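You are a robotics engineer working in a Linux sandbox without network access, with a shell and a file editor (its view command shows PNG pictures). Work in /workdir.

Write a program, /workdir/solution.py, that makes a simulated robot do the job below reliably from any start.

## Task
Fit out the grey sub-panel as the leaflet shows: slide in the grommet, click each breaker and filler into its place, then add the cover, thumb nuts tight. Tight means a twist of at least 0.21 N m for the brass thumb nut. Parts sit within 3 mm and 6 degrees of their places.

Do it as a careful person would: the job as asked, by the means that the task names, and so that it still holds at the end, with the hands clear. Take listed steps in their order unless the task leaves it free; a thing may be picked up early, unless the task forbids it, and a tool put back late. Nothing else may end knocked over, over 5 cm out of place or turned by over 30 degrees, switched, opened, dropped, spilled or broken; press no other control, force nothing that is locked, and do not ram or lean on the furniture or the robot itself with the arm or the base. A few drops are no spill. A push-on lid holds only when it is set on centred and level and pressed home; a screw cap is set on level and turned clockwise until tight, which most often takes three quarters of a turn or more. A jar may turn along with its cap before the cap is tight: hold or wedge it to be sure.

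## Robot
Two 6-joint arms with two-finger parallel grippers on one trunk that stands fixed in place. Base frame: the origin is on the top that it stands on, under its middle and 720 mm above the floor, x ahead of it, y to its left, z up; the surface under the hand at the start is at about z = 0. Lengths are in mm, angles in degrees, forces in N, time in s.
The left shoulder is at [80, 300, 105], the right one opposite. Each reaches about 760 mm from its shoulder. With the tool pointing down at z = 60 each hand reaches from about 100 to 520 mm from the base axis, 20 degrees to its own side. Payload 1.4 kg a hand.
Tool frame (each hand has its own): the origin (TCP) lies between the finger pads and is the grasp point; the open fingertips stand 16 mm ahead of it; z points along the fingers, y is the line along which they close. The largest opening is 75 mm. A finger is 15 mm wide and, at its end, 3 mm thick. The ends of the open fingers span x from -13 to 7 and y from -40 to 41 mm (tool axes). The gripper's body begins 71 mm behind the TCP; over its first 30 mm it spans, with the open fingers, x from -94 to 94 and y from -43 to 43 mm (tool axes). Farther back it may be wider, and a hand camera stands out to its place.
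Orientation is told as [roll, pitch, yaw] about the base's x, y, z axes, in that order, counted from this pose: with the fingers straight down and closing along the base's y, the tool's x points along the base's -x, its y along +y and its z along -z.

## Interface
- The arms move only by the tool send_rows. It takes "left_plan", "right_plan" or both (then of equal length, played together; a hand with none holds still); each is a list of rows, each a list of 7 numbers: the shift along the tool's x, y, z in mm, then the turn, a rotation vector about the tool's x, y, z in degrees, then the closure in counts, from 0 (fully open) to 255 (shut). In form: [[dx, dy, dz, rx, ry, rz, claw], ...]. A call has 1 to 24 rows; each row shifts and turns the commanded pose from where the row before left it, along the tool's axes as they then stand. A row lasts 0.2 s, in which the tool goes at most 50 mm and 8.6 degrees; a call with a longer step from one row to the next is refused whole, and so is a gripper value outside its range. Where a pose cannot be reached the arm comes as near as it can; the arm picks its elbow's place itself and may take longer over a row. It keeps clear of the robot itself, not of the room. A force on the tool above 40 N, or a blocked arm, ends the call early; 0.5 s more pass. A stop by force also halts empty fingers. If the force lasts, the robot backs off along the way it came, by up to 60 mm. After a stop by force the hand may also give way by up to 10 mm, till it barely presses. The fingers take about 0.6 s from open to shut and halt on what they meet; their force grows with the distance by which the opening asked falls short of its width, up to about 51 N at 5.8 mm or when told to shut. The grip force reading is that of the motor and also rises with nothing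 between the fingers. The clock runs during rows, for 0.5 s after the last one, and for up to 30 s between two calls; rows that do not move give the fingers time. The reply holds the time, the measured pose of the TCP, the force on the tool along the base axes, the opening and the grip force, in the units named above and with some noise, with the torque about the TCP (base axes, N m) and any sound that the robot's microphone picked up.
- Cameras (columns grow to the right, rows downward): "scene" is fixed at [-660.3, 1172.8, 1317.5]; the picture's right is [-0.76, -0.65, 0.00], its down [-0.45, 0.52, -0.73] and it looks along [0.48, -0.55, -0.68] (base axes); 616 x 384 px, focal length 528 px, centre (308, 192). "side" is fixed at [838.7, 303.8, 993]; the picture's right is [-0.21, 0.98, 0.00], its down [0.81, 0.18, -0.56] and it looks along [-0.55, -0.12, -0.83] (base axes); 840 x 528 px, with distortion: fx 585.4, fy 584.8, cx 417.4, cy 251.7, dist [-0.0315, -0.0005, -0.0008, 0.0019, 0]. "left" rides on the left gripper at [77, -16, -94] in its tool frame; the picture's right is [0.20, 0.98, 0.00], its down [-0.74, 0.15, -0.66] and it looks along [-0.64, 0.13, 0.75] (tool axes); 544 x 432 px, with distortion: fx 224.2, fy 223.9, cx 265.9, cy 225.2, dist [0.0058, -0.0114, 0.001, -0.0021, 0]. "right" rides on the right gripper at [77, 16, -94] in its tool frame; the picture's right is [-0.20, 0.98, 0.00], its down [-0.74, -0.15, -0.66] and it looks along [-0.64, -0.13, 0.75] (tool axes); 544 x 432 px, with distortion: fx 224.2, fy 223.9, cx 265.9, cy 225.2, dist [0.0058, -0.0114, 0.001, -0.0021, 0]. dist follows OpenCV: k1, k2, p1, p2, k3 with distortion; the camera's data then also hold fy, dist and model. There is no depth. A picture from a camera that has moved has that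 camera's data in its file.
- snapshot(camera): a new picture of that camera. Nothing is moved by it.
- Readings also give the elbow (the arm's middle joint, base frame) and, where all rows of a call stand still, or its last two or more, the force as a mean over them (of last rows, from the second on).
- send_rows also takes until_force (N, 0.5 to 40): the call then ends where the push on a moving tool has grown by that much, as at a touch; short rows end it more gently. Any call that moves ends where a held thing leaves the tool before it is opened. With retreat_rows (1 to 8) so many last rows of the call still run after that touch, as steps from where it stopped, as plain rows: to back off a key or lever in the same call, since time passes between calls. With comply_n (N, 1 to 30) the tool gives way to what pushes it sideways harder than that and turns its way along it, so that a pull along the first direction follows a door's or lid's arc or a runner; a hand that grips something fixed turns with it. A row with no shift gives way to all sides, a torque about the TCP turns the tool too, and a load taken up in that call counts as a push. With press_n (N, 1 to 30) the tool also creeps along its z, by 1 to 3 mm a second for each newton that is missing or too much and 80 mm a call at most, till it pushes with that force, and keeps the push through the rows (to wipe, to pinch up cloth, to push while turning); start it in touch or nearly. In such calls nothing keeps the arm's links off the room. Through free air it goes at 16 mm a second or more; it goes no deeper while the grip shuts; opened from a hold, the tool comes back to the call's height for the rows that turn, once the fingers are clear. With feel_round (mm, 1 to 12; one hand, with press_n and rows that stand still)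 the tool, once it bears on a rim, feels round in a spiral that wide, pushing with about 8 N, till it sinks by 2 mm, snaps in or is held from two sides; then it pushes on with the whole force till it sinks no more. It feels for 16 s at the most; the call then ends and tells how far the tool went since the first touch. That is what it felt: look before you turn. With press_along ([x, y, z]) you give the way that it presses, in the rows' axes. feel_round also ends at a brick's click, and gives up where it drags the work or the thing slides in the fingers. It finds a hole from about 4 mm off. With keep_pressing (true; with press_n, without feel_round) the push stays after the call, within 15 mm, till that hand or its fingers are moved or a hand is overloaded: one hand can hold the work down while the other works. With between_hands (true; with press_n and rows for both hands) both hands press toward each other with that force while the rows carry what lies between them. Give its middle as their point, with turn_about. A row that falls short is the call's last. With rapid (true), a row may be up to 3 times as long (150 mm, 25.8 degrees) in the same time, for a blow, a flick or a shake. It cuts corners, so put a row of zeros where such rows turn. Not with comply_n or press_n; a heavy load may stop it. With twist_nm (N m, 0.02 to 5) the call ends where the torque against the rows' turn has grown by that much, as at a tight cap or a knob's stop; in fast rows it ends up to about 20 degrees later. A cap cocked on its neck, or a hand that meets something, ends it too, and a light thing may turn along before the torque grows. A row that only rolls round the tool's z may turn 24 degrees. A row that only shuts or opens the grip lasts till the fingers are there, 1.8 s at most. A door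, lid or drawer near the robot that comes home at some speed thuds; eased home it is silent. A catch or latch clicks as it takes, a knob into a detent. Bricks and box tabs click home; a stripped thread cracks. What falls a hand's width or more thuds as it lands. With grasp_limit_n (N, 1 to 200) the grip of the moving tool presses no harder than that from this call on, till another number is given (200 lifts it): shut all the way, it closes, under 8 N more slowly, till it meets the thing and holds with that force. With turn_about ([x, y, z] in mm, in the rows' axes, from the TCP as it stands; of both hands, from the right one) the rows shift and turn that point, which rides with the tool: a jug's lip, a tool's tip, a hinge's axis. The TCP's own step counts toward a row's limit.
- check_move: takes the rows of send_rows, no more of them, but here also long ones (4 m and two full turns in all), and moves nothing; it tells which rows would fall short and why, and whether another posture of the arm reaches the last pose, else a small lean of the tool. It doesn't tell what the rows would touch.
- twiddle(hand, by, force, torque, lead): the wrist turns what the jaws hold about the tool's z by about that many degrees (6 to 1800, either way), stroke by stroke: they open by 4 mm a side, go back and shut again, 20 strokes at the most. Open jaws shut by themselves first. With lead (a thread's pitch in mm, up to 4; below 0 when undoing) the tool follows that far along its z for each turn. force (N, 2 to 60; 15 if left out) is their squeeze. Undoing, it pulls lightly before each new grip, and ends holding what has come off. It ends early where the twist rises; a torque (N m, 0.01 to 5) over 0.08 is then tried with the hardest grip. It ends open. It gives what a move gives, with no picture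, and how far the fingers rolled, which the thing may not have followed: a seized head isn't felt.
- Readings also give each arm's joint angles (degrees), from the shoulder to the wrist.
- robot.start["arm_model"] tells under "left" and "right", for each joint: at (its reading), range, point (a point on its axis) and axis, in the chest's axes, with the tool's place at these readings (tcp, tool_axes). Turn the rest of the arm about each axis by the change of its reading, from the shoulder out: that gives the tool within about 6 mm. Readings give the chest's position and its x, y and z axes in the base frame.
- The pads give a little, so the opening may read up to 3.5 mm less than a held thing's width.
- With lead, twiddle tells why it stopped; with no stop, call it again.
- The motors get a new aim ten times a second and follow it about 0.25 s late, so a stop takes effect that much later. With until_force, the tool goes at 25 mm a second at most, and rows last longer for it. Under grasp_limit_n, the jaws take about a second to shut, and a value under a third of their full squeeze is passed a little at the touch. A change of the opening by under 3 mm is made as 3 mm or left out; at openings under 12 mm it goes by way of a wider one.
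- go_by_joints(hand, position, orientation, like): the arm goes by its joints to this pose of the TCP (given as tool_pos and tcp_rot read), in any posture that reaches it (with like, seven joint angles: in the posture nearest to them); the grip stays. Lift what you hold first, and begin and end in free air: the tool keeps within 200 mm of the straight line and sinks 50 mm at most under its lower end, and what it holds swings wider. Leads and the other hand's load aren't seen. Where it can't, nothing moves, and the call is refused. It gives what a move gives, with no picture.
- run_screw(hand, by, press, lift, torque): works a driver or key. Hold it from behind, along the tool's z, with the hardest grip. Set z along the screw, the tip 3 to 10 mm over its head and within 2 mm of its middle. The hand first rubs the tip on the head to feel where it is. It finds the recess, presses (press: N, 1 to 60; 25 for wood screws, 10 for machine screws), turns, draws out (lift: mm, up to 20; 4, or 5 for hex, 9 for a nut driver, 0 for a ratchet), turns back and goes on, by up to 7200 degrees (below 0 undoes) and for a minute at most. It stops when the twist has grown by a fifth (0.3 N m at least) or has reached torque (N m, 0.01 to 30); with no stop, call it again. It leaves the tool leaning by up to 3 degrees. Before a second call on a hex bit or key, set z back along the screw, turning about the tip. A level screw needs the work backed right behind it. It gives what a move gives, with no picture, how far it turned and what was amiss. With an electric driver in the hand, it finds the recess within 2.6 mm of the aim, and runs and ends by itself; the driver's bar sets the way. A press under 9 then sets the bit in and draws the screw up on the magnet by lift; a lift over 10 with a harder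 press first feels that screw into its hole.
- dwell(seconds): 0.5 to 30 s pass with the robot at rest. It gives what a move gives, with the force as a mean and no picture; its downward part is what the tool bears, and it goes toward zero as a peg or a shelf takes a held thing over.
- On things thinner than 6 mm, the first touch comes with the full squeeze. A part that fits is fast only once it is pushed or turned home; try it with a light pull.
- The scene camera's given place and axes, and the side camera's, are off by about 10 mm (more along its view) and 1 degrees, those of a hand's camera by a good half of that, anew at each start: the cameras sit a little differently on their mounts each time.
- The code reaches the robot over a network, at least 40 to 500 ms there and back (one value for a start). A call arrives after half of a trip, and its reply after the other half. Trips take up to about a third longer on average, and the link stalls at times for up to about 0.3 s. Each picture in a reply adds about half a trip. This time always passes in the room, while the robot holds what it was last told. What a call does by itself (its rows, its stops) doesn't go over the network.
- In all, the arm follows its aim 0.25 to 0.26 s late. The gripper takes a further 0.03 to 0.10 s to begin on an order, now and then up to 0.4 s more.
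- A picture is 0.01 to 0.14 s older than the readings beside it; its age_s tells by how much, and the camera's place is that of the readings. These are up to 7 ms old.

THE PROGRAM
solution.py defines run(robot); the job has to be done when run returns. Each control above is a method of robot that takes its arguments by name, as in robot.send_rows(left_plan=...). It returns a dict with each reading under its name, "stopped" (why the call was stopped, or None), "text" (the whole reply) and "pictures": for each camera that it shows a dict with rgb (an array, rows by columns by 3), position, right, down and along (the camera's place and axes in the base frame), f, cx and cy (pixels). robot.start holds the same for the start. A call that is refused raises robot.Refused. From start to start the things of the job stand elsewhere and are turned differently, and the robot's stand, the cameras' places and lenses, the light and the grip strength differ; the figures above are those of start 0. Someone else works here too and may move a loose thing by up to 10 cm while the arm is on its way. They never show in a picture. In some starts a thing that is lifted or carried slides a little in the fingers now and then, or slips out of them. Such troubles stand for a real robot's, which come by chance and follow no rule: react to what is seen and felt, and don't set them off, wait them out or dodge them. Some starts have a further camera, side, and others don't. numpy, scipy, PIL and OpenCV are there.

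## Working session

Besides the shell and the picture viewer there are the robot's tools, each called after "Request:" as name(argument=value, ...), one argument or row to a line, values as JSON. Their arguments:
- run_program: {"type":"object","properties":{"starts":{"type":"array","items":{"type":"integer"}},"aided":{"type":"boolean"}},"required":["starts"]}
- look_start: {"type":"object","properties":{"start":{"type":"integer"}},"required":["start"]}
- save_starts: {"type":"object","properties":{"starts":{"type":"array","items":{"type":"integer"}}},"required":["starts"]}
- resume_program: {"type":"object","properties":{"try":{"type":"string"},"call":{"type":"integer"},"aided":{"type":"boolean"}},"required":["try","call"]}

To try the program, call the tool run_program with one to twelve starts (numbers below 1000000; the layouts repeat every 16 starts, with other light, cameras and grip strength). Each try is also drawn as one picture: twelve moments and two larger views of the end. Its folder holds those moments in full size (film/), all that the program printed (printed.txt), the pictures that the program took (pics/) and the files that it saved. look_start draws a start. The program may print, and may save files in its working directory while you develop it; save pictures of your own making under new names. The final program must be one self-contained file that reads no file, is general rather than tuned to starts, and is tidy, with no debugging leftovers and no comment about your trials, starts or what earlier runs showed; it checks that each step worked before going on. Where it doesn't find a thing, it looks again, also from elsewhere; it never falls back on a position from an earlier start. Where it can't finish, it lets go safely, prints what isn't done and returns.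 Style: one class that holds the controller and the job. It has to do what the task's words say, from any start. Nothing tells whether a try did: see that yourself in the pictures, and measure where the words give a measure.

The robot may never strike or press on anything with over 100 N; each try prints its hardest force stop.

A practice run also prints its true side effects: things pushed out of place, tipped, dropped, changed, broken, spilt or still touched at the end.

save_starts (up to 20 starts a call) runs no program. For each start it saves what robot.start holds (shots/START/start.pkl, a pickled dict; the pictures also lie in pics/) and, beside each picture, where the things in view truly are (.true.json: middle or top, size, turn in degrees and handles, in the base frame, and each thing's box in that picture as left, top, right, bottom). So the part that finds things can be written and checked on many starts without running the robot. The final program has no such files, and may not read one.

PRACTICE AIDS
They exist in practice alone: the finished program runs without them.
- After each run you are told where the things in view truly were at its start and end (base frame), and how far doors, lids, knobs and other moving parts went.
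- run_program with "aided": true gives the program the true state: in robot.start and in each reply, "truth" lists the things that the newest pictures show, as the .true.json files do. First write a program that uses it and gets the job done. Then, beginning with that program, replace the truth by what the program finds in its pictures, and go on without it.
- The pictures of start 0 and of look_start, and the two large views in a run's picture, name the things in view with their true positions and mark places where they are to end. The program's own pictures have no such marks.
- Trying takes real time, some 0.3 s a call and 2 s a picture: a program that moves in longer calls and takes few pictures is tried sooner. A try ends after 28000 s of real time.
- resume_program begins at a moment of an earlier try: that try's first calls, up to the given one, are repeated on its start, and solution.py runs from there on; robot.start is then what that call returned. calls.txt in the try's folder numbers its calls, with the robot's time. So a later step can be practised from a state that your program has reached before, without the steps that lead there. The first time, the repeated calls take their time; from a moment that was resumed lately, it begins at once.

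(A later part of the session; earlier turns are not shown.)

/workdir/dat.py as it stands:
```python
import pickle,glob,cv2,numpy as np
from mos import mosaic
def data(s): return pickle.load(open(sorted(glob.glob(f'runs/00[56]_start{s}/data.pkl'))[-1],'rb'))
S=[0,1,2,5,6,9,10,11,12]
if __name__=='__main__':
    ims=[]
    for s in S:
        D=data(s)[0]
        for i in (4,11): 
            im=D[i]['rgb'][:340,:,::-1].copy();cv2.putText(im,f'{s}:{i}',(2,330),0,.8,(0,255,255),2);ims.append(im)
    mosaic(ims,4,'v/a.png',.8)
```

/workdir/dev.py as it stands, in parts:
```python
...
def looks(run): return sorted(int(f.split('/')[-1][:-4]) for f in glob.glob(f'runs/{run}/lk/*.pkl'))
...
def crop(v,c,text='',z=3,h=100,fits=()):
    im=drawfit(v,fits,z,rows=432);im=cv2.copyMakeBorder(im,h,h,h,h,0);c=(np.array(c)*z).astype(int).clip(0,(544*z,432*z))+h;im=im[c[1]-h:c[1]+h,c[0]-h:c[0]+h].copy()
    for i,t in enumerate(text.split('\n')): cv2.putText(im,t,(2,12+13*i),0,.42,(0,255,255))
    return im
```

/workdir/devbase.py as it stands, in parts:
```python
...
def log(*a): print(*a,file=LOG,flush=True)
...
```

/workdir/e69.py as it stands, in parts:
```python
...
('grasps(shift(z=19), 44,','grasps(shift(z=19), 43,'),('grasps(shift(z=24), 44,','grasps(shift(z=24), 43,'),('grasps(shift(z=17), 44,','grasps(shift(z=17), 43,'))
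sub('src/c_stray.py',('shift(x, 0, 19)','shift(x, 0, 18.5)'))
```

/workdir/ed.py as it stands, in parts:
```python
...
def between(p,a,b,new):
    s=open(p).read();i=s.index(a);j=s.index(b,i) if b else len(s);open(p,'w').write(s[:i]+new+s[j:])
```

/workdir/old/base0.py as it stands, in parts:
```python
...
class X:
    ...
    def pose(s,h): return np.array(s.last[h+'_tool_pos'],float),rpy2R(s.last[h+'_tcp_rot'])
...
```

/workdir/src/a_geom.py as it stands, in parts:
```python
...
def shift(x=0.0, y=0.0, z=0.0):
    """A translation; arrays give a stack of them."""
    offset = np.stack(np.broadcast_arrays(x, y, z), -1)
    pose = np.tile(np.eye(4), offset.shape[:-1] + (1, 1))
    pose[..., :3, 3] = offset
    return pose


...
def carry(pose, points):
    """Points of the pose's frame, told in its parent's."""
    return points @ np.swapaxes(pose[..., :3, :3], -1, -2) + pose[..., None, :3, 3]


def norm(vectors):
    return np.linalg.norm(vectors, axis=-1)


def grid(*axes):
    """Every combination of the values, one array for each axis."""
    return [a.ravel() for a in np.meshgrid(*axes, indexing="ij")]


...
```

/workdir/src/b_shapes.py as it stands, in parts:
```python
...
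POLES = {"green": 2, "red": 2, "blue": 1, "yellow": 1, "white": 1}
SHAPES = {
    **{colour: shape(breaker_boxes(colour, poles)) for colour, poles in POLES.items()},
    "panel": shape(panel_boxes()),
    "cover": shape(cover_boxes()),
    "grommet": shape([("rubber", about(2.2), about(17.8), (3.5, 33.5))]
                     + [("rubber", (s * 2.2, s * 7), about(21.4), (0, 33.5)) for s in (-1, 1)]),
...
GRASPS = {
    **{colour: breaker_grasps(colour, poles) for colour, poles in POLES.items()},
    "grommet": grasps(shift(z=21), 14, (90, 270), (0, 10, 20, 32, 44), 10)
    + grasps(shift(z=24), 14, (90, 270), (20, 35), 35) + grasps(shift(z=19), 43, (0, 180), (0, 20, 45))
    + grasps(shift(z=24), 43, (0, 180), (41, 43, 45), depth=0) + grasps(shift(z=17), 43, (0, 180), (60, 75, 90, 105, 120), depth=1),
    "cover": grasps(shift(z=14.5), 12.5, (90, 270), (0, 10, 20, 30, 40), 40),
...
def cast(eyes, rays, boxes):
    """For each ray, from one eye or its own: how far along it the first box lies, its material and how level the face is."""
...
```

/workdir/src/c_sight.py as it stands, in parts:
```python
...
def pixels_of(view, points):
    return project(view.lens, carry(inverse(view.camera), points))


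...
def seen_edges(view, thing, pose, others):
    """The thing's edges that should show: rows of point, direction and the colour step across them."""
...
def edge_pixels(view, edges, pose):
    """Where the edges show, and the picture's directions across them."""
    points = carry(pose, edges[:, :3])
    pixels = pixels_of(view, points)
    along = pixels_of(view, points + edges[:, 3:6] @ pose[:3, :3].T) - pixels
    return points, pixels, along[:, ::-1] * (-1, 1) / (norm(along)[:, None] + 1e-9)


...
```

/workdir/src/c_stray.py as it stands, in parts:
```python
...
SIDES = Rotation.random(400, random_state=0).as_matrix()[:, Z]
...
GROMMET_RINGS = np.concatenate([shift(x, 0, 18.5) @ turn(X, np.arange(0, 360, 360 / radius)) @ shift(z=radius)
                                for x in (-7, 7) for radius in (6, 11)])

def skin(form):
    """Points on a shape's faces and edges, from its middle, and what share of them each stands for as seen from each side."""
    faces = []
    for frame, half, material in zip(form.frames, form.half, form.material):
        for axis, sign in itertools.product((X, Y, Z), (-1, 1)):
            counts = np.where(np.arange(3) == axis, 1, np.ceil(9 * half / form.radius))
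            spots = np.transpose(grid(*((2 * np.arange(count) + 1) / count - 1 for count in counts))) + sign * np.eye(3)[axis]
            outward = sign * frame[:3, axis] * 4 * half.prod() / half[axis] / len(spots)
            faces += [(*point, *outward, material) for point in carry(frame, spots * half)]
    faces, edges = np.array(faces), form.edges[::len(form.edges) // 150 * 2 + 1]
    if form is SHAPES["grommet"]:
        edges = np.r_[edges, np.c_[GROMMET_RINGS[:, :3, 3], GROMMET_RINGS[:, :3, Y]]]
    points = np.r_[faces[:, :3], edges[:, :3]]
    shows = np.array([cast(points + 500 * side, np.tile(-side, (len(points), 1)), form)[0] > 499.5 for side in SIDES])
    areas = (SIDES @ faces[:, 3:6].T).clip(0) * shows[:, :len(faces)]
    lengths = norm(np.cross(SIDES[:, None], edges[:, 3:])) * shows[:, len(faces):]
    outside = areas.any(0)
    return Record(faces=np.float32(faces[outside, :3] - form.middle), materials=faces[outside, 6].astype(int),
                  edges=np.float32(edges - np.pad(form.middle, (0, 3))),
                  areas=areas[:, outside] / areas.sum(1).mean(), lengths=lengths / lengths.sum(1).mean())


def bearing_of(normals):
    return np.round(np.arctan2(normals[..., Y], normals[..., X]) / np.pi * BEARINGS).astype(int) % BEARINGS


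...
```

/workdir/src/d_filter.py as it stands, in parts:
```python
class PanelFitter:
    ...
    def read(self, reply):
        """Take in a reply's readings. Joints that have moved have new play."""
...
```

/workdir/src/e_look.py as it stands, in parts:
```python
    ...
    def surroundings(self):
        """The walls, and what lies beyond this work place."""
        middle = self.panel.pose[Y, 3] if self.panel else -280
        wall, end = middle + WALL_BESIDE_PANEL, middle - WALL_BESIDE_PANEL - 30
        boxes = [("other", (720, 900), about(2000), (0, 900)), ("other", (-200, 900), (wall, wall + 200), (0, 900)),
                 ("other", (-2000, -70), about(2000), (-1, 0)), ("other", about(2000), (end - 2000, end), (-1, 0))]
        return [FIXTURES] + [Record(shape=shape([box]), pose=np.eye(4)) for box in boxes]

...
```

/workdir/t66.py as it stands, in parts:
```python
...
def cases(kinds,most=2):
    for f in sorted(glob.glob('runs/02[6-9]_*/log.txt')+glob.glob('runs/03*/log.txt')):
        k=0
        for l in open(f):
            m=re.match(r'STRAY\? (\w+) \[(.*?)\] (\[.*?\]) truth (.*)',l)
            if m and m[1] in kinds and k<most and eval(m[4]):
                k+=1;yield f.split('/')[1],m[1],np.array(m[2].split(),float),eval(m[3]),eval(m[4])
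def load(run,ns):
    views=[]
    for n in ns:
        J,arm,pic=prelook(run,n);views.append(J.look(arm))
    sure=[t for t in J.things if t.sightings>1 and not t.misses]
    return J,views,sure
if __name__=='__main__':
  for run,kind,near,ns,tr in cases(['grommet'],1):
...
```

```bash
cd /workdir; cat src/d_filter.py | sed -n 1,169p
```

```text
class PanelFitter:
    """The controller and the job."""

    def __init__(self, robot):
        self.robot = robot
        self.troubles = (RuntimeError, ValueError, robot.Refused)
        self.random = np.random.default_rng(0)
        self.things = []
        self.entered = 0
        self.panel = None
        self.working = None
        self.done = 0
        self.clicked = False
        self.losses = []
        self.covariance = np.diag(np.r_[TRUNK_ERRORS, ARM_ERRORS, ARM_ERRORS] ** 2)
        self.trunk_errors = np.zeros(3)
        self.arms = [Record(name=name, side=side, states=3 + np.arange(len(ARM_ERRORS)) + i * len(ARM_ERRORS),
                            errors=np.zeros(len(ARM_ERRORS)), joints=None, claw=0, load=None, spheres=arm_spheres(side),
                            lens=robot.start["pictures"][name], grey=np.zeros(3), finger_looks=0, panel_looks=0)
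                     for i, (name, side) in enumerate((("right", -1), ("left", 1)))]
        self.read(robot.start)
        for arm in self.arms:
            arm.given_mount = inverse(chain(arm.side, arm.joints)[6]) @ camera_pose(arm.lens)

    # What is known of the arms and the things: one Kalman filter.

    def read(self, reply):
        """Take in a reply's readings. Joints that have moved have new play."""
        self.clicked |= "snap" in reply.get("text", "")
        for arm in self.arms:
            roll, pitch, yaw = reply[arm.name + "_tcp_rot"]
            tool = shift(*reply[arm.name + "_tool_pos"]) @ turn(Z, yaw) @ turn(Y, pitch) @ turn(X, roll) @ DOWN
            joints = solve_joints(arm.side, tool)
            if arm.joints is not None:
                kept, play = np.exp(-norm(joints - arm.joints) / 25 - np.abs(joints - arm.joints) / 10), arm.states[PLAY]
                arm.errors[PLAY] *= kept
                self.covariance[play] *= kept[:, None]
                self.covariance[:, play] *= kept
                self.covariance[play, play] += ARM_ERRORS[PLAY] ** 2 * (1 - kept**2)
            arm.joints, arm.width = joints, reply[arm.name + "_grip_width"]
            arm.force, arm.moment = np.array(reply[arm.name + "_contact_force"]), np.array(reply[arm.name + "_moment"])
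            if arm.load:
                arm.load.pose = self.tool(arm) @ arm.load.grip

    def trunk(self):
        height, roll, pitch = self.trunk_errors
        return shift(z=height) @ turn(X, roll) @ turn(Y, pitch)

    def links(self, arm, joints=None):
        """Where the arm's links and its tool truly are at these readings, by default the present ones."""
        joints = arm.joints if joints is None else joints
        bias = (error_terms(arm.side, joints) * arm.errors[JOINT_ERRORS].reshape(4, 6)).sum(-2)
        links = self.trunk() @ chain(arm.side, joints + bias)
        links[..., 6, :, :] = links[..., 6, :, :] @ shift(*arm.errors[HAND_ERROR])
        return links

    def joints_for(self, arm, tool):
        """The readings at which the tool truly has these poses."""
        true = solve_joints(arm.side, inverse(self.trunk()) @ tool @ shift(*-arm.errors[HAND_ERROR]))
        return true - (error_terms(arm.side, true - arm.errors[:6]) * arm.errors[JOINT_ERRORS].reshape(4, 6)).sum(-2)

    def tool(self, arm):
        return self.links(arm)[6]

    @staticmethod
    def mount(arm):
        return nudge(arm.given_mount, arm.errors[MOUNT_ERROR])

    def add(self, arm, kind, pose, doubt):
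        """Enter a thing that rests where the arm has seen or left it; its x, y and yaw join the filter."""
        taken = {thing.states[0] for thing in self.things}
        states = np.arange(3) + next(i for i in itertools.count(self.arms[-1].states[-1] + 1, 3) if i not in taken)
        self.entered += 1
        thing = Record(number=self.entered, kind=kind, shape=SHAPES[kind], pose=pose, states=states, sightings=0, misses=0,
                       seen_from=np.zeros(3), votes=np.zeros(len(CLOUD_ROWS)), failures=[], stray=False)
        self.covariance = np.pad(self.covariance, (0, max(0, states[-1] + 1 - len(self.covariance))))
        self.covariance[states] = self.covariance[:, states] = 0
        self.covariance[states, states] = np.square(doubt)
        ties = np.eye(len(self.covariance))
        ties[states] = 2 * ties[states] - self.sensitivity(arm, thing, pose)[[0, 1, 5]]
        self.covariance = ties @ self.covariance @ ties.T
        self.things.append(thing)
        return thing

    def forget(self, thing):
        self.things = [other for other in self.things if other is not thing]

    def doubt(self, thing):
        """A thing may have moved: it has to be found anew, beginning where it was."""
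        thing.misses, thing.stray = thing.misses + 1, False
        if not any(kind == thing.kind and norm(point - thing.pose[:3, 3]) < 60 for kind, point in self.losses):
            self.losses.append((thing.kind, thing.pose[:3, 3]))

    def sensitivity(self, arm, thing, pose):
        """How the thing's pose, as the arm's camera sees it, changes with each state."""
        links, slopes = self.links(arm), np.zeros((6, len(self.covariance)))
        axes = np.r_[links[range(6), :3, JOINT_AXES], links[6, :3, :3].T, np.eye(3)[:2]]
        pivots = np.r_[links[:6, :3, 3], np.tile((links[6] @ self.mount(arm))[:3, 3], (3, 1)), np.zeros((2, 3))]
        turns = -np.c_[np.radians(np.cross(axes, pose[:3, 3] - pivots)), axes].T
        shifts = np.r_[-links[6, :3, :3], np.zeros((3, 3))]
        slopes[:, arm.states[MOUNT_ERROR]] = np.c_[shifts, turns[:, 6:9]]
        if thing:
            slopes[:, arm.states[JOINT_ERRORS]] = np.tile(turns[:, :6], 4) * error_terms(arm.side, arm.joints).ravel()
            slopes[:, arm.states[HAND_ERROR]] = shifts
            slopes[Z, 0], slopes[:, 1:3] = -1, turns[:, 9:]
            slopes[[0, 1, 5], thing.states] = 1
        return slopes

    def absorb(self, view, thing, fit, floor):
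        """Correct the filter by the fit of a thing, or with none of the fingers; floor is a fit's own error."""
        arm, before = view.arm, view.camera
        softening = np.linalg.inv(np.eye(6) + fit.information @ np.diag(np.repeat(floor, 3) ** 2))
        information, evidence = softening @ fit.information, softening @ fit.evidence
        change = np.zeros(len(self.covariance))
        for _ in range(3):
            moved = view.camera @ inverse(before)
            axes, seen = np.kron(np.eye(2), moved[:3, :3]), moved @ fit.pose
            slopes = axes.T @ self.sensitivity(arm, thing, seen)
            miss = axes.T @ twist_between(thing.pose if thing else self.tool(arm), seen) + slopes @ change
            reach = self.covariance @ slopes.T
            gain = reach @ np.linalg.inv(np.eye(6) + information @ slopes @ reach)
            step = gain @ (information @ miss + evidence) - change
            change += step
            self.trunk_errors += step[:3]
            for other in self.arms:
                other.errors += step[other.states]
            for other in self.things:
                x, y, yaw = step[other.states]
                other.pose = nudge(other.pose, (x, y, 0, 0, 0, yaw))
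            view.camera = self.tool(arm) @ self.mount(arm)
        if arm.load:
            arm.load.pose = self.tool(arm) @ arm.load.grip
        self.covariance -= gain @ information @ reach.T
        self.covariance = (self.covariance + self.covariance.T) / 2

    # Looking.

    def view_of(self, arm, picture):
        """A hand camera's picture, white-balanced on the grey fingers, which also tell how it is mounted."""
        rgb = picture["rgb"].astype(np.float32) / 255
        mask = hand_mask(picture, arm.side, arm.width, self.mount(arm))
        arm.grey += np.median(rgb[cv2.erode(1 - mask, np.ones((31, 31))) > 0], 0) + 0.01
        rgb *= arm.grey.mean() / arm.grey
        view = Record(arm=arm, lens=picture, rgb=rgb, colour=rgb @ OPPONENTS.T, clear=np.ones_like(mask),
                      camera=self.tool(arm) @ self.mount(arm), others=[self.body(other) for other in self.arms if other is not arm])
        view.brightness = table_brightness(view.colour)
        if arm.finger_looks < 4 and arm.width > OPEN_WIDTH - 1:
            self.fit_fingers(view)
        view.clear = hand_mask(picture, arm.side, arm.width, self.mount(arm))
        return view

    def fit_fingers(self, view):
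        arm, rows = view.arm, []
        for corners in finger_outline(arm.side, arm.width):
            for start, end in zip(corners, corners[1:]):
                count = max(2, int(norm(end - start) / 2.5))
                rows += [(*(start + (end - start) * (i + 0.5) / count), *(start - end) / norm(end - start), 0.6, 0.8, 0)
                         for i in range(count)]
        edges, tool = np.array(rows), self.tool(arm)
        slopes = self.sensitivity(arm, None, tool)
        spread = slopes @ self.covariance @ slopes.T
        start = tool if arm.finger_looks else rough_align(view, edges, tool, 2 * spread, (5, 3, 2), self.random)
        fit = align(view, edges, start, tool, spread, (4, 3, 2, 2))
        if fit.share > 0.55:
            self.absorb(view, None, fit, (0.3, 0.1))
            arm.finger_looks += 1
        return fit
```

```bash
cd /workdir; export OMP_NUM_THREADS=1 OPENBLAS_NUM_THREADS=1; cat > t73.py <<'E'
from t66 import *
def second(run,ns):
    L=[n for n in looks(run) if n>ns[-1]][:5];return L
def show(views,kind,poses,z=4,h=90):
    ims=[]
    for v in views:
        fits=[];c=None
        for p in poses:
            th=Record(shape=SHAPES[kind],pose=p,kind=kind);e=seen_edges(v,th,p,[]);u=edge_pixels(v,e,p)[1];fits.append((u,np.full(len(u),p is poses[0])))
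        c=pixels_of(v,carry(poses[0],SHAPES[kind].middle[None]))[0]
        ims.append(np.vstack([crop(v,c,'',z,h),crop(v,c,'',z,h,fits)]))
    return np.hstack(ims)
if __name__=='__main__':
  rows=[]
  for run,ns,p in (('031_start113',[1493],(238,-285,58,0,0,0)),('031_start114',[1115],(305,384,57,0,0,0))):
    J,views,sure=load(run,second(run,ns))
    rows.append(show(views,'nut',[shift(*p[:3])]))
  cv2.imwrite('v/a.png',np.vstack(rows))
E
python3 t73.py; sed -n 1,224p src/c_sight.py
```

```text
# Pictures are read as brightness, red against blue and green against both.
OPPONENTS = np.array([[1 / 3, 1 / 3, 1 / 3], [0.7, 0, -0.7], [-0.4, 0.8, -0.4]], np.float32)
TINTS = np.array([(tints[0], tints[-1]) for _, *tints in MATERIALS.values()]) @ OPPONENTS.T
CLOUD_ROWS = np.concatenate(list(CLOUDS.values()), dtype=np.float32)
CLOUD_NAMES = np.array([name for name, rows in CLOUDS.items() for _ in rows])
CLOUD_MATERIALS = np.array([[name in material[0].split() for material in MATERIALS.values()] for name in CLOUD_NAMES], np.float32)


def project(lens, points):
    """The pixels at which points, told in the camera's frame, show."""
    depth = np.maximum(points[..., Z], 1.0)
    x, y = np.clip(points[..., X] / depth, -4, 4), np.clip(points[..., Y] / depth, -4, 4)
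    k1, k2, p1, p2, _ = lens["dist"]
    r2 = np.minimum(x * x + y * y, 3)
    gain = 1 + r2 * (k1 + r2 * k2)
    return np.stack([lens["f"] * (x * gain + 2 * p1 * x * y + p2 * (r2 + 2 * x * x)) + lens["cx"],
                     lens["fy"] * (y * gain + p1 * (r2 + 2 * y * y) + 2 * p2 * x * y) + lens["cy"]], -1)


def pixels_of(view, points):
    return project(view.lens, carry(inverse(view.camera), points))


def rays_of(view, pixels):
    """The directions, in the base frame, in which the pixels look."""
    lens = view.lens
    rays = np.c_[(pixels - (lens["cx"], lens["cy"])) / lens["f"], np.ones(len(pixels))]
    rays[:, :2] += (pixels - project(lens, rays)) / lens["f"]
    return rays @ view.camera[:3, :3].T


def on_level(view, pixels, height):
    """Where the pixels' rays meet a level plane."""
    eye, rays = view.camera[:3, 3], rays_of(view, pixels)
    return eye + rays * (height - eye[Z]) / np.minimum(rays[:, Z:], -1e-3)


def sample(image, pixels):
    """The image's values at the pixels; zero outside it."""
    spots = pixels.reshape(-1, 2).astype(np.float32)
    padded = np.resize(spots, (len(spots) // 256 + 1, 256, 2)) if len(spots) else np.zeros((1, 1, 2), np.float32)
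    values = cv2.remap(image, padded, None, cv2.INTER_LINEAR).reshape(-1, *image.shape[2:])
    return values[:len(spots)].reshape(pixels.shape[:-1] + image.shape[2:])


def finger_outline(side, width):
    """For each finger, the corners of its outline as the hand's camera sees it, in the tool's frame."""
    return [((np.array(corners) + (0, sign * width / 2, 0)) * (1, -side, 1))[::-side]
            for sign, corners in FINGER_OUTLINES.items()]


def hand_mask(lens, side, width, mount):
    """One where the hand does not hide the room from its camera."""
    clear = np.zeros(lens["rgb"].shape[:2], np.uint8)
    clear[4:-4, 4:-4] = 1
    rail = np.transpose(grid((4, -90), (-62, 62), (-67, -85)))
    carriages = [np.transpose(grid((7, -30), sign * (width / 2 + np.array([-2, 26])), (-64, -75))) for sign in (-1, 1)]
    for corners in finger_outline(side, width) + carriages + [rail]:
        hull = cv2.convexHull(project(lens, carry(inverse(mount), corners)).round().astype(np.int32))
        cv2.fillConvexPoly(clear, hull, 0)
        cv2.polylines(clear, [hull], True, 0, 7)
    return clear.astype(np.float32)


def table_brightness(colour):
    brightness, redness, greenness = colour[::4, ::4].reshape(-1, 3).T
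    wooden = (np.abs(redness / (brightness + 0.05) - 0.27) < 0.12) & (np.abs(greenness) < 0.02) & (brightness > 0.22)
    return np.median(np.r_[brightness[wooden], np.full(600, 0.44)])


def chart(view, pixels, things):
    """For those of the pixels that are clear of the hand: how like each material they are, and what the things put there."""
    pixels = pixels[sample(view.clear, pixels) > 0.99]
    colour = sample(view.colour, pixels + 0.5)
    features = np.c_[np.log((colour[:, 0] + 0.03) / (view.brightness + 0.03)), colour[:, 1:] / (colour[:, :1] + 0.05)]
    odds = (1 + (((features[:, None] - CLOUD_ROWS[:, :3]) / CLOUD_ROWS[:, 3:]) ** 2).sum(-1) / 8) ** -5.5 / CLOUD_ROWS[:, 3:].prod(1)
    clouds = odds / odds.sum(1, keepdims=True)
    likeness = clouds @ CLOUD_MATERIALS
    rays = rays_of(view, pixels)
    depth, material, level = cast(view.camera[:3, 3], rays, gather(things))
    return Record(pixels=pixels, rays=rays, colour=colour, clouds=clouds, likeness=likeness, depth=depth, material=material,
                  level=level, explained=likeness[np.arange(len(rays)), material])


def pixels_over(view, points, count):
    """About so many pixels, evenly over the patch of the picture that the points span."""
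    outline = pixels_of(view, points).clip(0, view.clear.shape[::-1])
    return np.transpose(grid(*np.linspace(outline.min(0), outline.max(0), int(count**0.5)).T))


def local_tints(view, things):
    """The colour of each material, on tops and on sides, in the part of the picture that shows the first thing."""
    patch = chart(view, pixels_over(view, carry(things[0].pose, things[0].shape.corners), 600), things)
    weights = np.eye(len(MATERIALS))[patch.material, :, None] * (patch.explained * [patch.level, 1 - patch.level]).T[:, None]
    return (np.einsum("nmk,nc->mkc", weights, patch.colour) + 4 * TINTS) / (weights.sum(0)[..., None] + 4)


def seen_edges(view, thing, pose, others):
    """The thing's edges that should show: rows of point, direction and the colour step across them."""
    eye = view.camera[:3, 3]
    edges = thing.shape.edges
    edges = edges[sample(view.clear, pixels_of(view, carry(pose, edges[:, :3]))) > 0.99]
    things = [Record(shape=thing.shape, pose=pose)] + others
    boxes, tints = gather(things), TINTS if thing.kind == "panel" else local_tints(view, things)
    rays = carry(pose, edges[:, :3]) - eye
    shows = (cast(eye, rays, boxes)[0] > 0.996) & (rays @ view.camera[:3, Z] > 20)
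    edges, rays = edges[shows], rays[shows]
    across = np.cross(rays, edges[:, 3:] @ pose[:3, :3].T)
    step, usable = 0, norm(across) > 0.25 * norm(rays)
    across *= (norm(rays) / norm(across) / view.lens["f"])[:, None]
    for sign in (-1, 1):
        _, material, level = cast(eye, rays + sign * across, boxes)
        step = step + sign * (tints[material, 0] * level[:, None] + tints[material, 1] * (1 - level[:, None]))
        usable &= material != NUMBER["other"]
    usable &= norm(step) > 0.07
    return np.c_[edges[usable], step[usable] / norm(step[usable])[:, None]]


def edge_pixels(view, edges, pose):
    """Where the edges show, and the picture's directions across them."""
    points = carry(pose, edges[:, :3])
    pixels = pixels_of(view, points)
    along = pixels_of(view, points + edges[:, 3:6] @ pose[:3, :3].T) - pixels
    return points, pixels, along[:, ::-1] * (-1, 1) / (norm(along)[:, None] + 1e-9)


def find_steps(view, pixels, normals, steps, reach):
    """How far off, across each edge, the picture has its colour step, and how strong that is."""
    offsets = np.arange(-reach - 1.5, reach + 1.6, 0.5)
    spots = pixels[:, None] + offsets[:, None] * normals[:, None]
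    along = 1.2 * normals[:, None, ::-1] * (1, -1)
    profile = np.einsum("ntc,nc->nt", sum(sample(view.colour, spots + k * along) for k in (-1, 0, 1)), steps) / 3
    rise = (profile[:, 4:] + profile[:, 3:-1] - profile[:, 1:-3] - profile[:, :-4]) / 2
    before, here, after, offsets = rise[:, :-2], rise[:, 1:-1], rise[:, 2:], offsets[3:-3]
    merit = np.minimum(here, 0.12 + 0.2 * here) * np.exp(-0.5 * (offsets / (0.8 * reach)) ** 2)
    merit = np.where((here >= before) & (here > after), merit, -1)
    best = np.arange(len(pixels)), merit.argmax(1)
    fine = 0.25 * (before - after)[best] / np.minimum((before - 2 * here + after)[best], -1e-6)
    return np.where(merit[best] > 0, [offsets[best[1]] + fine, here[best]], 0)


def align(view, edges, pose, expected, spread, reaches):
    """Move the pose till its edges lie on the picture's, given an expected pose and its covariance."""
    stiffness = np.linalg.inv(spread)
    for reach in reaches:
        points, pixels, normals = edge_pixels(view, edges, pose)
        offsets, strength = find_steps(view, pixels, normals, edges[:, 6:], reach)
        local = carry(inverse(view.camera), points)
        pull = np.c_[normals, -(normals * local[:, :2]).sum(1) / local[:, Z]] * view.lens["f"] / local[:, Z:]
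        pull = pull @ view.camera[:3, :3].T
        slopes = np.c_[pull, np.radians(np.cross(points - pose[:3, 3], pull))]
        away, twist = twist_between(expected, pose), np.zeros(6)
        for tolerance in np.array([2, 2, 1, 1, 1]) * max(0.45, reach / 4):
            misfit = offsets - slopes @ twist
            weights = np.clip(strength / 0.08, 0, 1) ** 2 / (1 + (misfit / tolerance) ** 2) ** 2
            information = slopes.T @ (slopes * weights[:, None])
            evidence = slopes.T @ (weights * offsets)
            twist = np.linalg.solve(information + stiffness, evidence - stiffness @ away)
        pose = nudge(pose, twist)
    agrees = (np.abs(misfit) < 0.8) & (strength > 0.025)
    bearings = np.radians(np.arange(0, 180, 15))
    holding = (slopes[:, :2] @ [np.cos(bearings), np.sin(bearings)] / norm(slopes[:, :2])[:, None].clip(1e-6)) ** 4
    firm = (agrees * np.clip(strength / 0.1, 0, 1)) @ holding
    return Record(pose=pose, information=information, evidence=evidence - information @ twist, edges=edges, agrees=agrees,
                  share=agrees.sum() / max(len(edges), 1), support=((firm + 1) / (holding.sum(0) + 2)).min(), hold=firm.min())


def rough_align(view, edges, pose, spread, blurs, random):
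    """Seek the pose at which the edges best meet the blurred picture's, by rounds of random trials."""
    edges = edges[::len(edges) // 300 + 1]
    normals = edge_pixels(view, edges, pose)[2]
    wanted = (normals[:, :, None] * edges[:, None, 6:]).reshape(-1, 6)
    centre = np.zeros(6)
    for blur in blurs:
        smooth = cv2.GaussianBlur(view.colour, (0, 0), blur) * blur * 2.5
        slopes = np.dstack(np.gradient(smooth, axis=(1, 0))) * view.clear[..., None]
        twists = random.multivariate_normal(centre, spread, 500)
        pixels = pixels_of(view, carry(nudge(pose, twists), edges[:, :3]))
        met = np.concatenate([sample(slopes[..., i:i + 3].copy(), pixels) for i in (0, 3)], -1)
        best = twists[np.argsort(-np.clip((met * wanted).sum(-1), -0.05, 0.12).sum(1))[:25]]
        centre, spread = best[:5].mean(0), np.cov(best.T) + 0.05 * spread
    return nudge(pose, centre)


def gains(view, patch, form, poses):
    """By how many pixels a charted patch is better explained with a shape at each of the poses, and how many it takes up."""
    count = len(patch.rays)
    eyes = np.repeat(inverse(poses)[:, :3] @ view.camera[:, 3], count, 0)
    depth, material, _ = cast(eyes, (patch.rays @ poses[:, :3, :3]).reshape(-1, 3), form)
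    shows = (depth.reshape(-1, count) < patch.depth) & (patch.material != NUMBER["other"])
    return (shows * (patch.likeness[np.arange(count), material.reshape(-1, count)] - patch.explained)).sum(1), shows.sum(1)


def best_rest(view, patch, form, rest, spot, random):
    """The pose, resting thus near a spot, at which a shape best explains a charted patch; and its gain, if marked."""
    scale = np.array([0.3 * form.radius, 0.3 * form.radius, 60])
    swing = 180 if form is not SHAPES["leaflet"] else 5
    trials = np.c_[spot + random.normal(size=(160, 2)) * scale[:2], random.uniform(-swing, swing, 160)]
    for shrink in (0.4, 0.22, 0.12, 0.06):
        poses = shift(*trials[:, :2].T) @ turn(Z, trials[:, 2]) @ rest
        scores, sizes = gains(view, patch, form, poses)
        best = np.argsort(-scores)[:int(20 * shrink) + 1]
        trials = np.r_[trials[best], random.choice(trials[best], 70) + random.normal(size=(70, 3)) * shrink * scale * (1, 1, swing / 180)]
    return poses[best[0]], scores[best[0]] * (scores[best[0]] > 0.42 * sizes[best[0]])


def standards(thing):
    """What a fit needs to be believed: the share of its edges that agree, in all and in its weakest direction, and the
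    share of the thing that is in the picture; more is asked the first time. Last, a fit's own error in place and turn."""
    first, later, floor = {"panel": ((0.5, 0.2, 0.2), (0.5, 0.2, 0.2), (0.15, 0.04)),
                           "cover": ((0.65, 0.45, 0.45), (0.52, 0.38, 0.2), (0.8, 0.5)),
                           "leaflet": ((0.75, 0.5, 0.15), (0.65, 0.4, 0.15), (6, 2)),
                           }.get(thing.kind, ((0.45, 0.21, 0.75), (0.45, 0.21, 0.55), (1.0, 1.0)))
    return Record(**dict(zip(("share", "support", "showing"), later if thing.sightings else first)), floor=floor)


# The robot's own mast and the feet of its arms.
FIXTURES = Record(kind="fixtures", pose=np.eye(4), shape=shape(
    [("other", about(50), about(50), (0, 90)), ("other", (-160, 30), about(30), (90, 900))]
    + [("other", (24, 100), about(102, side * SHOULDER_Y), (0, 8)) for side in (-1, 1)]
    + [box for side in (-1, 1) for radius, height in ((38, (8, 62)), (52, (62, 145)))
       for box in placed(shift(60, side * SHOULDER_Y), disc("other", radius, height, 6))]))
```

View /workdir/v/a.png

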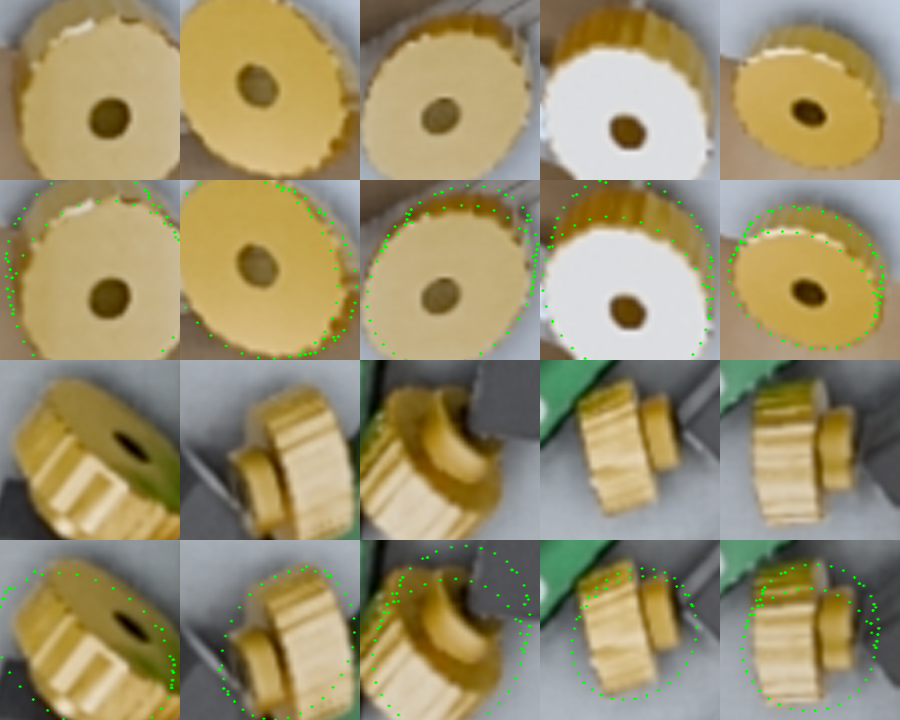

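```bash
cd /workdir; export OMP_NUM_THREADS=1 OPENBLAS_NUM_THREADS=1; cp -r src old/src_ctx9; cat > t74.py <<'E'
# cache clues of all stray cases (both stages)
from t66 import *
import os
os.makedirs('/tmp/sc',exist_ok=True)
idx=[]
for run,kind,near,ns,tr in cases(list(POLES)+['cover','nut','grommet'],50):
    idx.append((run,kind,near,ns,tr))
from collections import Counter
print(Counter((r,k) for r,k,*_ in idx))
E
python3 t74.py; for r in 113 114 116 118 122 124; do echo == $r; grep "STRAY\|entered\|DROP" runs/031_start$r/log.txt | grep -A8 "DROP cover" | cut -c1-200 | sed 's/\[[0-9, ]*\] truth/ truth/' | head -9; done; free -m | head -2; df -h /tmp | tail -1
```

```text
Counter({('031_start122', 'nut'): 18, ('031_start113', 'nut'): 17, ('031_start118', 'cover'): 15, ('031_start124', 'cover'): 15, ('031_start114', 'nut'): 14, ('031_start116', 'nut'): 14, ('031_start117', 'grommet'): 14, ('029_start3', 'grommet'): 12, ('029_start1', 'grommet'): 8, ('031_start116', 'cover'): 8, ('031_start122', 'cover'): 7, ('026_start0', 'grommet'): 3, ('031_start112', 'grommet'): 3, ('031_start113', 'grommet'): 3, ('031_start113', 'cover'): 3, ('026_start2', 'yellow'): 2, ('026_start7', 'yellow'): 2, ('029_start0', 'grommet'): 2, ('029_start15', 'yellow'): 2, ('029_start3', 'blue'): 2, ('031_start114', 'cover'): 2, ('031_start124', 'yellow'): 2, ('026_start2', 'blue'): 1, ('026_start7', 'blue'): 1, ('027_start6', 'green'): 1, ('029_start15', 'green'): 1, ('029_start3', 'yellow'): 1, ('029_start4', 'blue'): 1, ('029_start5', 'grommet'): 1, ('030_start103', 'blue'): 1, ('031_start113', 'green'): 1, ('031_start114', 'grommet'): 1, ('031_start115', 'grommet'): 1, ('031_start116', 'yellow'): 1, ('031_start116', 'blue'): 1, ('031_start118', 'grommet'): 1, ('031_start118', 'white'): 1, ('031_start122',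 'green'): 1, ('031_start122', 'white'): 1})
== 113
DROP cover [ -9.  -4. 119.]
STRAY? cover [ 288. -165.  160.]  truth [((282.0, -164.0, 89.0), 8)]
  STRAY= [ 506. -212.  189.] tilt 104 colour -0.0 edges 0.1 showing 0.6 gap 1.2 [ 503. -199.  192. -108.   39.  179.]
  entered False
STRAY? cover [ 288. -165.  160.]  truth [((282.0, -164.0, 89.0), 8)]
  STRAY= [ 180. -276.  123.] tilt 64 colour -0.2 edges 0.4 showing 0.4 gap -3.4 [ 181. -264.  117.   25.   61.  -66.]
  entered False
STRAY? cover [ 288. -165.  160.]  truth [((282.0, -164.0, 89.0), 8)]
  STRAY= [ 284. -166.   66.] tilt 171 colour 1.8 edges 3.3 showing 10.3 gap 0.5 [ 282. -166.   79. -179.    9.  180.]
== 114
DROP cover [-19.  95. 109.]
STRAY? cover [278. 439. 154.]  truth [((266.0, 516.0, 53.0), 19)]
  STRAY= [266. 510.  30.] tilt 161 colour 3.2 edges 4.1 showing 7.9 gap 0.1 [266. 515.  43. 161.  -0.   1.]
  STRAY= [101. 394. 144.] tilt 76 colour -0.1 edges 0.1 showing 0.0 gap -0.3 [103. 407. 141.  76.   6.  -8.]
  entered False
STRAY? cover [278. 439. 154.]  truth [((266.0, 516.0, 53.0), 19)]
  STRAY= [265. 518.  52.] tilt 19 colour 4.0 edges 4.2 showing 8.0 gap -2.4 [265. 514.  40. -19.  -1.   1.]
  STRAY= [265. 518.  52.] tilt 19 colour 1.5 edges 2.8 showing 5.6 gap -0.7 [265. 514.  40. -19.   0.   0.]
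  entered True
== 116
DROP cover [-53.  22. 114.]
STRAY? cover [255. -45. 164.]  truth [((142.0, -43.0, 53.0), 21)]
  STRAY= [153. -44.  52.] tilt 22 colour 2.5 edges 3.0 showing 5.5 gap -0.9 [157. -45.  40.  -1.  22. 176.]
  STRAY= [ 61.  57. 136.] tilt 61 colour 0.1 edges 0.1 showing 0.7 gap -1.7 [  50.   61.  129.  -37.  -54. -159.]
  entered False
STRAY? cover [255. -45. 164.]  truth [((142.0, -43.0, 53.0), 21)]
  STRAY= [ 139. -200.  110.] tilt 106 colour -0.1 edges 0.2 showing 1.3 gap 4.2 [ 127. -196.  113.  172.  -74.   -7.]
  STRAY= [156. -42.  16.] tilt 4 colour 0.6 edges 0.5 showing 4.1 gap -5.2 [156. -42.   3.  -4.   0.  -2.]
  entered False
== 118
DROP cover [ 71. -25. 124.]
STRAY? cover [367.  17. 170.]  truth [((435.0, 5.0, 56.0), 24)]
  STRAY= [425.  13.  35.] tilt 156 colour 1.4 edges 3.3 showing 7.1 gap -0.5 [ 430.   13.   46.  180.  -24. -178.]
  STRAY= [639. 106.  67.] tilt 156 colour -0.0 edges 0.1 showing 0.7 gap 0.7 [634. 107.  79. 168.  21. 131.]
  entered False
STRAY? cover [367.  17. 170.]  truth [((435.0, 5.0, 56.0), 24)]
  STRAY= [505.  13.  16.] tilt 171 colour 1.5 edges 1.0 showing 5.9 gap -0.8 [503.  15.  29. 174.  -7.   1.]
  STRAY= [280. 195. 126.] tilt 65 colour 0.0 edges 0.1 showing 0.1 gap -0.4 [271. 188. 121. -26.  62.  11.]
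  entered False
== 122
DROP cover [-15. -65. 116.]
STRAY? cover [284. 271. 158.]  truth [((278.0, 276.0, 90.0), 1), ((278.0, 276.0, 90.0), 2)]
  STRAY= [280. 271.  89.] tilt 1 colour -0.0 edges 3.6 showing 8.8 gap 1.0 [281. 271.  76.  -0.   1. 178.]
  STRAY= [ 86. 253.  46.] tilt 166 colour 0.1 edges 0.4 showing 0.6 gap -0.1 [ 85. 256.  58. 177.  14.  98.]
  entered False
STRAY? cover [284. 271. 158.]  truth [((278.0, 276.0, 90.0), 1)]
  STRAY= [592. 368.  90.] tilt 46 colour 0.8 edges 0.8 showing 5.5 gap 0.8 [601. 367.  81.  -1. -46.  -1.]
  STRAY= [631. 297.  22.] tilt 4 colour 0.4 edges 0.7 showing 6.0 gap 1.5 [632. 297.   9.  -0.  -4.  -1.]
  entered False
== 124
DROP cover [-13. -81. 122.]
STRAY? cover [ 280. -247.  164.]  truth [((277.0, -243.0, 89.0), 11)]
  STRAY= [ -32. -122.  139.] tilt 74 colour 0.3 edges 0.0 showing 0.6 gap -1.8 [ -44. -120.  135.  -74.   10.  -99.]
  entered False
STRAY? cover [ 280. -247.  164.]  truth [((277.0, -243.0, 89.0), 11)]
  STRAY= [ 128. -608.  135.] tilt 90 colour 0.7 edges 0.0 showing 1.8 gap -0.8 [ 117. -615.  135.   90.   -6.  121.]
  STRAY= [ -92. -693.   53.] tilt 23 colour 0.6 edges 0.1 showing 3.6 gap -2.2 [ -98. -693.   41.    0.  -23.  175.]
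  entered False
STRAY? cover [ 280. -247.  164.]  truth [((277.0, -243.0, 89.0), 11)]
               total        used        free      shared  buff/cache   available
Mem:            3984         435        2907          13         932        3549
/dev/vda        252G   27G   55G  34% /
```

```bash
cd /workdir; export OMP_NUM_THREADS=1 OPENBLAS_NUM_THREADS=1; cat > t74.py <<'E'
# cache views of stray cases (both stages)
from t66 import *
import os
os.makedirs('/tmp/sc',exist_ok=True)
def cases2(most=3):
    for f in sorted(glob.glob('runs/02[6-9]_*/log.txt')+glob.glob('runs/03*/log.txt')):
        k={};L=open(f).read().split('\n')
        for i,l in enumerate(L):
            m=re.match(r'STRAY\? (\w+) \[(.*?)\] (\[.*?\]) truth (.*)',l)
            if m and k.get(m[1],0)<most and eval(m[4]):
                k[m[1]]=k.get(m[1],0)+1;sec=[]
                for l2 in L[i+1:]:
                    if l2.startswith(('  entered','ERR')): break
                    m2=re.match(r'  #(\d+) look',l2)
                    if m2: sec.append(int(m2[1]))
                ns=eval(m[3]);sec=sorted(set(sec+[n for n in looks(f.split('/')[1]) if sec and sec[-1]<n<=sec[-1]+2][:1])-set(ns))[:5]
                yield f.split('/')[1],m[1],np.array(m[2].split(),float),ns,sec,eval(m[4])
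if __name__=='__main__':
  for run,kind,near,ns,sec,tr in list(cases2())[int(sys.argv[1])::2]:
    fn='/tmp/sc/%s_%s_%d.pkl'%(kind,run,ns[0])
    if os.path.exists(fn): continue
    J,views,sure=load(run,ns);v2=load(run,sec)[1] if sec else []
    for v in views+v2:
        v.rgb=np.float16(v.rgb);v.arm=None;v.lens={k:x for k,x in v.lens.items() if k!='rgb'};v.colour=np.float16(v.colour);v.clear=np.uint8(v.clear)
    pickle.dump((run,kind,near,tr,views,v2,sure,J.surroundings()),open(fn,'wb'));print(fn,len(views),len(v2),flush=True)
E
(python3 t74.py 0 > o0.txt 2>&1 &  python3 t74.py 1 > o1.txt 2>&1; wait); cat o0.txt o1.txt | tail -70 | awk '{print $1,$2,$3}' | sed 's/.tmp.sc.//' | sort | tr '\n' ';'; du -sh /tmp/sc
```

```text
Still running in the background as job /tmp/bash_jobs.1000/d581e95f8a83 (pid 10938).
```

```bash
cd /workdir; export OMP_NUM_THREADS=1 OPENBLAS_NUM_THREADS=1; ls /tmp/sc | sed 's/_.*//' | uniq -c | tr '\n' ' '; du -sh /tmp/sc; tail -2 o0.txt o1.txt
cat > e71.py <<'E'
from ed import *
between('src/c_stray.py','def skin(form):','def bearing_of','''def standing_out(form, edges, side):
    """How long each of a shape's edges looks from a side; zero where it is hidden, or where a face goes on across it."""
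    across = np.cross(side, edges[:, 3:])
    eyes = edges[:, :3] + 500 * side + np.multiply.outer((0, -0.7, 0.7), across / norm(across)[:, None])
    depth, material, _ = np.reshape(cast(eyes.reshape(-1, 3), np.tile(-side, (3 * len(edges), 1)), form), (3, 3, -1))
    return norm(across) * (depth[0] > 499.5), (np.abs(depth[1] + depth[2] - 1000) > 0.6) | (material[1] != material[2])


def skin(form):
    """Points on a shape's faces and edges, from its middle, and what share of them each stands for as seen from each side."""
    faces = []
    for frame, half, material in zip(form.frames, form.half, form.material):
        for axis, sign in itertools.product((X, Y, Z), (-1, 1)):
            counts = np.where(np.arange(3) == axis, 1, np.ceil(9 * half / form.radius))
            spots = np.transpose(grid(*((2 * np.arange(count) + 1) / count - 1 for count in counts))) + sign * np.eye(3)[axis]
            outward = sign * frame[:3, axis] * 4 * half.prod() / half[axis] / len(spots)
            faces += [(*point, *outward, material) for point in carry(frame, spots * half)]
    faces = np.array(faces)
    shows = np.array([cast(faces[:, :3] + 500 * side, np.tile(-side, (len(faces), 1)), form)[0] > 499.5 for side in SIDES])
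    areas = (SIDES @ faces[:, 3:6].T).clip(0) * shows
    outside = areas.any(0)
    rings = GROMMET_RINGS if form is SHAPES["grommet"] else GROMMET_RINGS[:0]
    edges = np.r_[form.edges, np.c_[rings[:, :3, 3], rings[:, :3, Y]]]
    lengths, marked = np.swapaxes([standing_out(form, edges, side) for side in SIDES], 0, 1)
    lengths[:, :len(form.edges)] *= marked[:, :len(form.edges)]
    used = np.flatnonzero(lengths.mean(0) > 0.05)
    used = used[::len(used) // 150 * 2 + 1]
    return Record(faces=np.float32(faces[outside, :3] - form.middle), materials=faces[outside, 6].astype(int),
                  edges=np.float32(edges[used] - np.pad(form.middle, (0, 3))),
                  areas=areas[:, outside] / areas.sum(1).mean(), lengths=lengths[:, used] / lengths[:, used].sum(1).mean())


''')
E
cat ed.py; python3 e71.py; cat > t75.py <<'E'
from dev import *
import dev
def get(fn):
    run,kind,near,tr,views,v2,sure,sur=pickle.load(open(fn,'rb'))
    for v in views+v2: v.rgb=np.float32(v.rgb);v.colour=np.float32(v.colour);v.clear=np.float32(v.clear)
    return run,kind,near,tr,views,v2,sure,sur
def say(kind,r,tr):
    c=carry(r.pose,SHAPES[kind].middle[None])[0];t=min(tr,key=lambda t:norm(c-t[0]))
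    return c,'err %3.0f tilt %3.0f/%3.0f c %4.1f e %3.1f s %4.1f (%.2f) g %4.1f'%(norm(c-t[0]),np.degrees(np.arccos(r.pose[2,2].clip(-1,1))),t[1],r.colour,r.edges,r.showing,r.edges/max(r.showing,.1),r.gap)
if __name__=='__main__':
  for k in SHAPES:
    if k in GRASPS:
        t=time.time();s=skin(SHAPES[k]);print(k,len(s.faces),len(s.edges),len(SHAPES[k].edges),time.time()-t)
E
python3 t75.py
```

```text
      7 blue      17 cover       4 green      24 grommet      12 nut       2 white      10 yellow 2.8G	/tmp/sc
def sub(p,*pairs):
    s=open(p).read()
    for a,b in pairs:
        assert a in s,(p,a);s=s.replace(a,b)
    open(p,'w').write(s)
def between(p,a,b,new):
    s=open(p).read();i=s.index(a);j=s.index(b,i) if b else len(s);open(p,'w').write(s[:i]+new+s[j:])
green 198 67 468 0.13737273216247559
red 198 67 468 0.14306640625
blue 162 68 336 0.11870789527893066
yellow 162 68 336 0.11519408226013184
white 167 61 304 0.10518574714660645
cover 170 80 724 0.1960620880126953
grommet 192 68 356 0.13319683074951172
nut 392 76 632 0.3096640110015869tail: option used in invalid context -- 2
```

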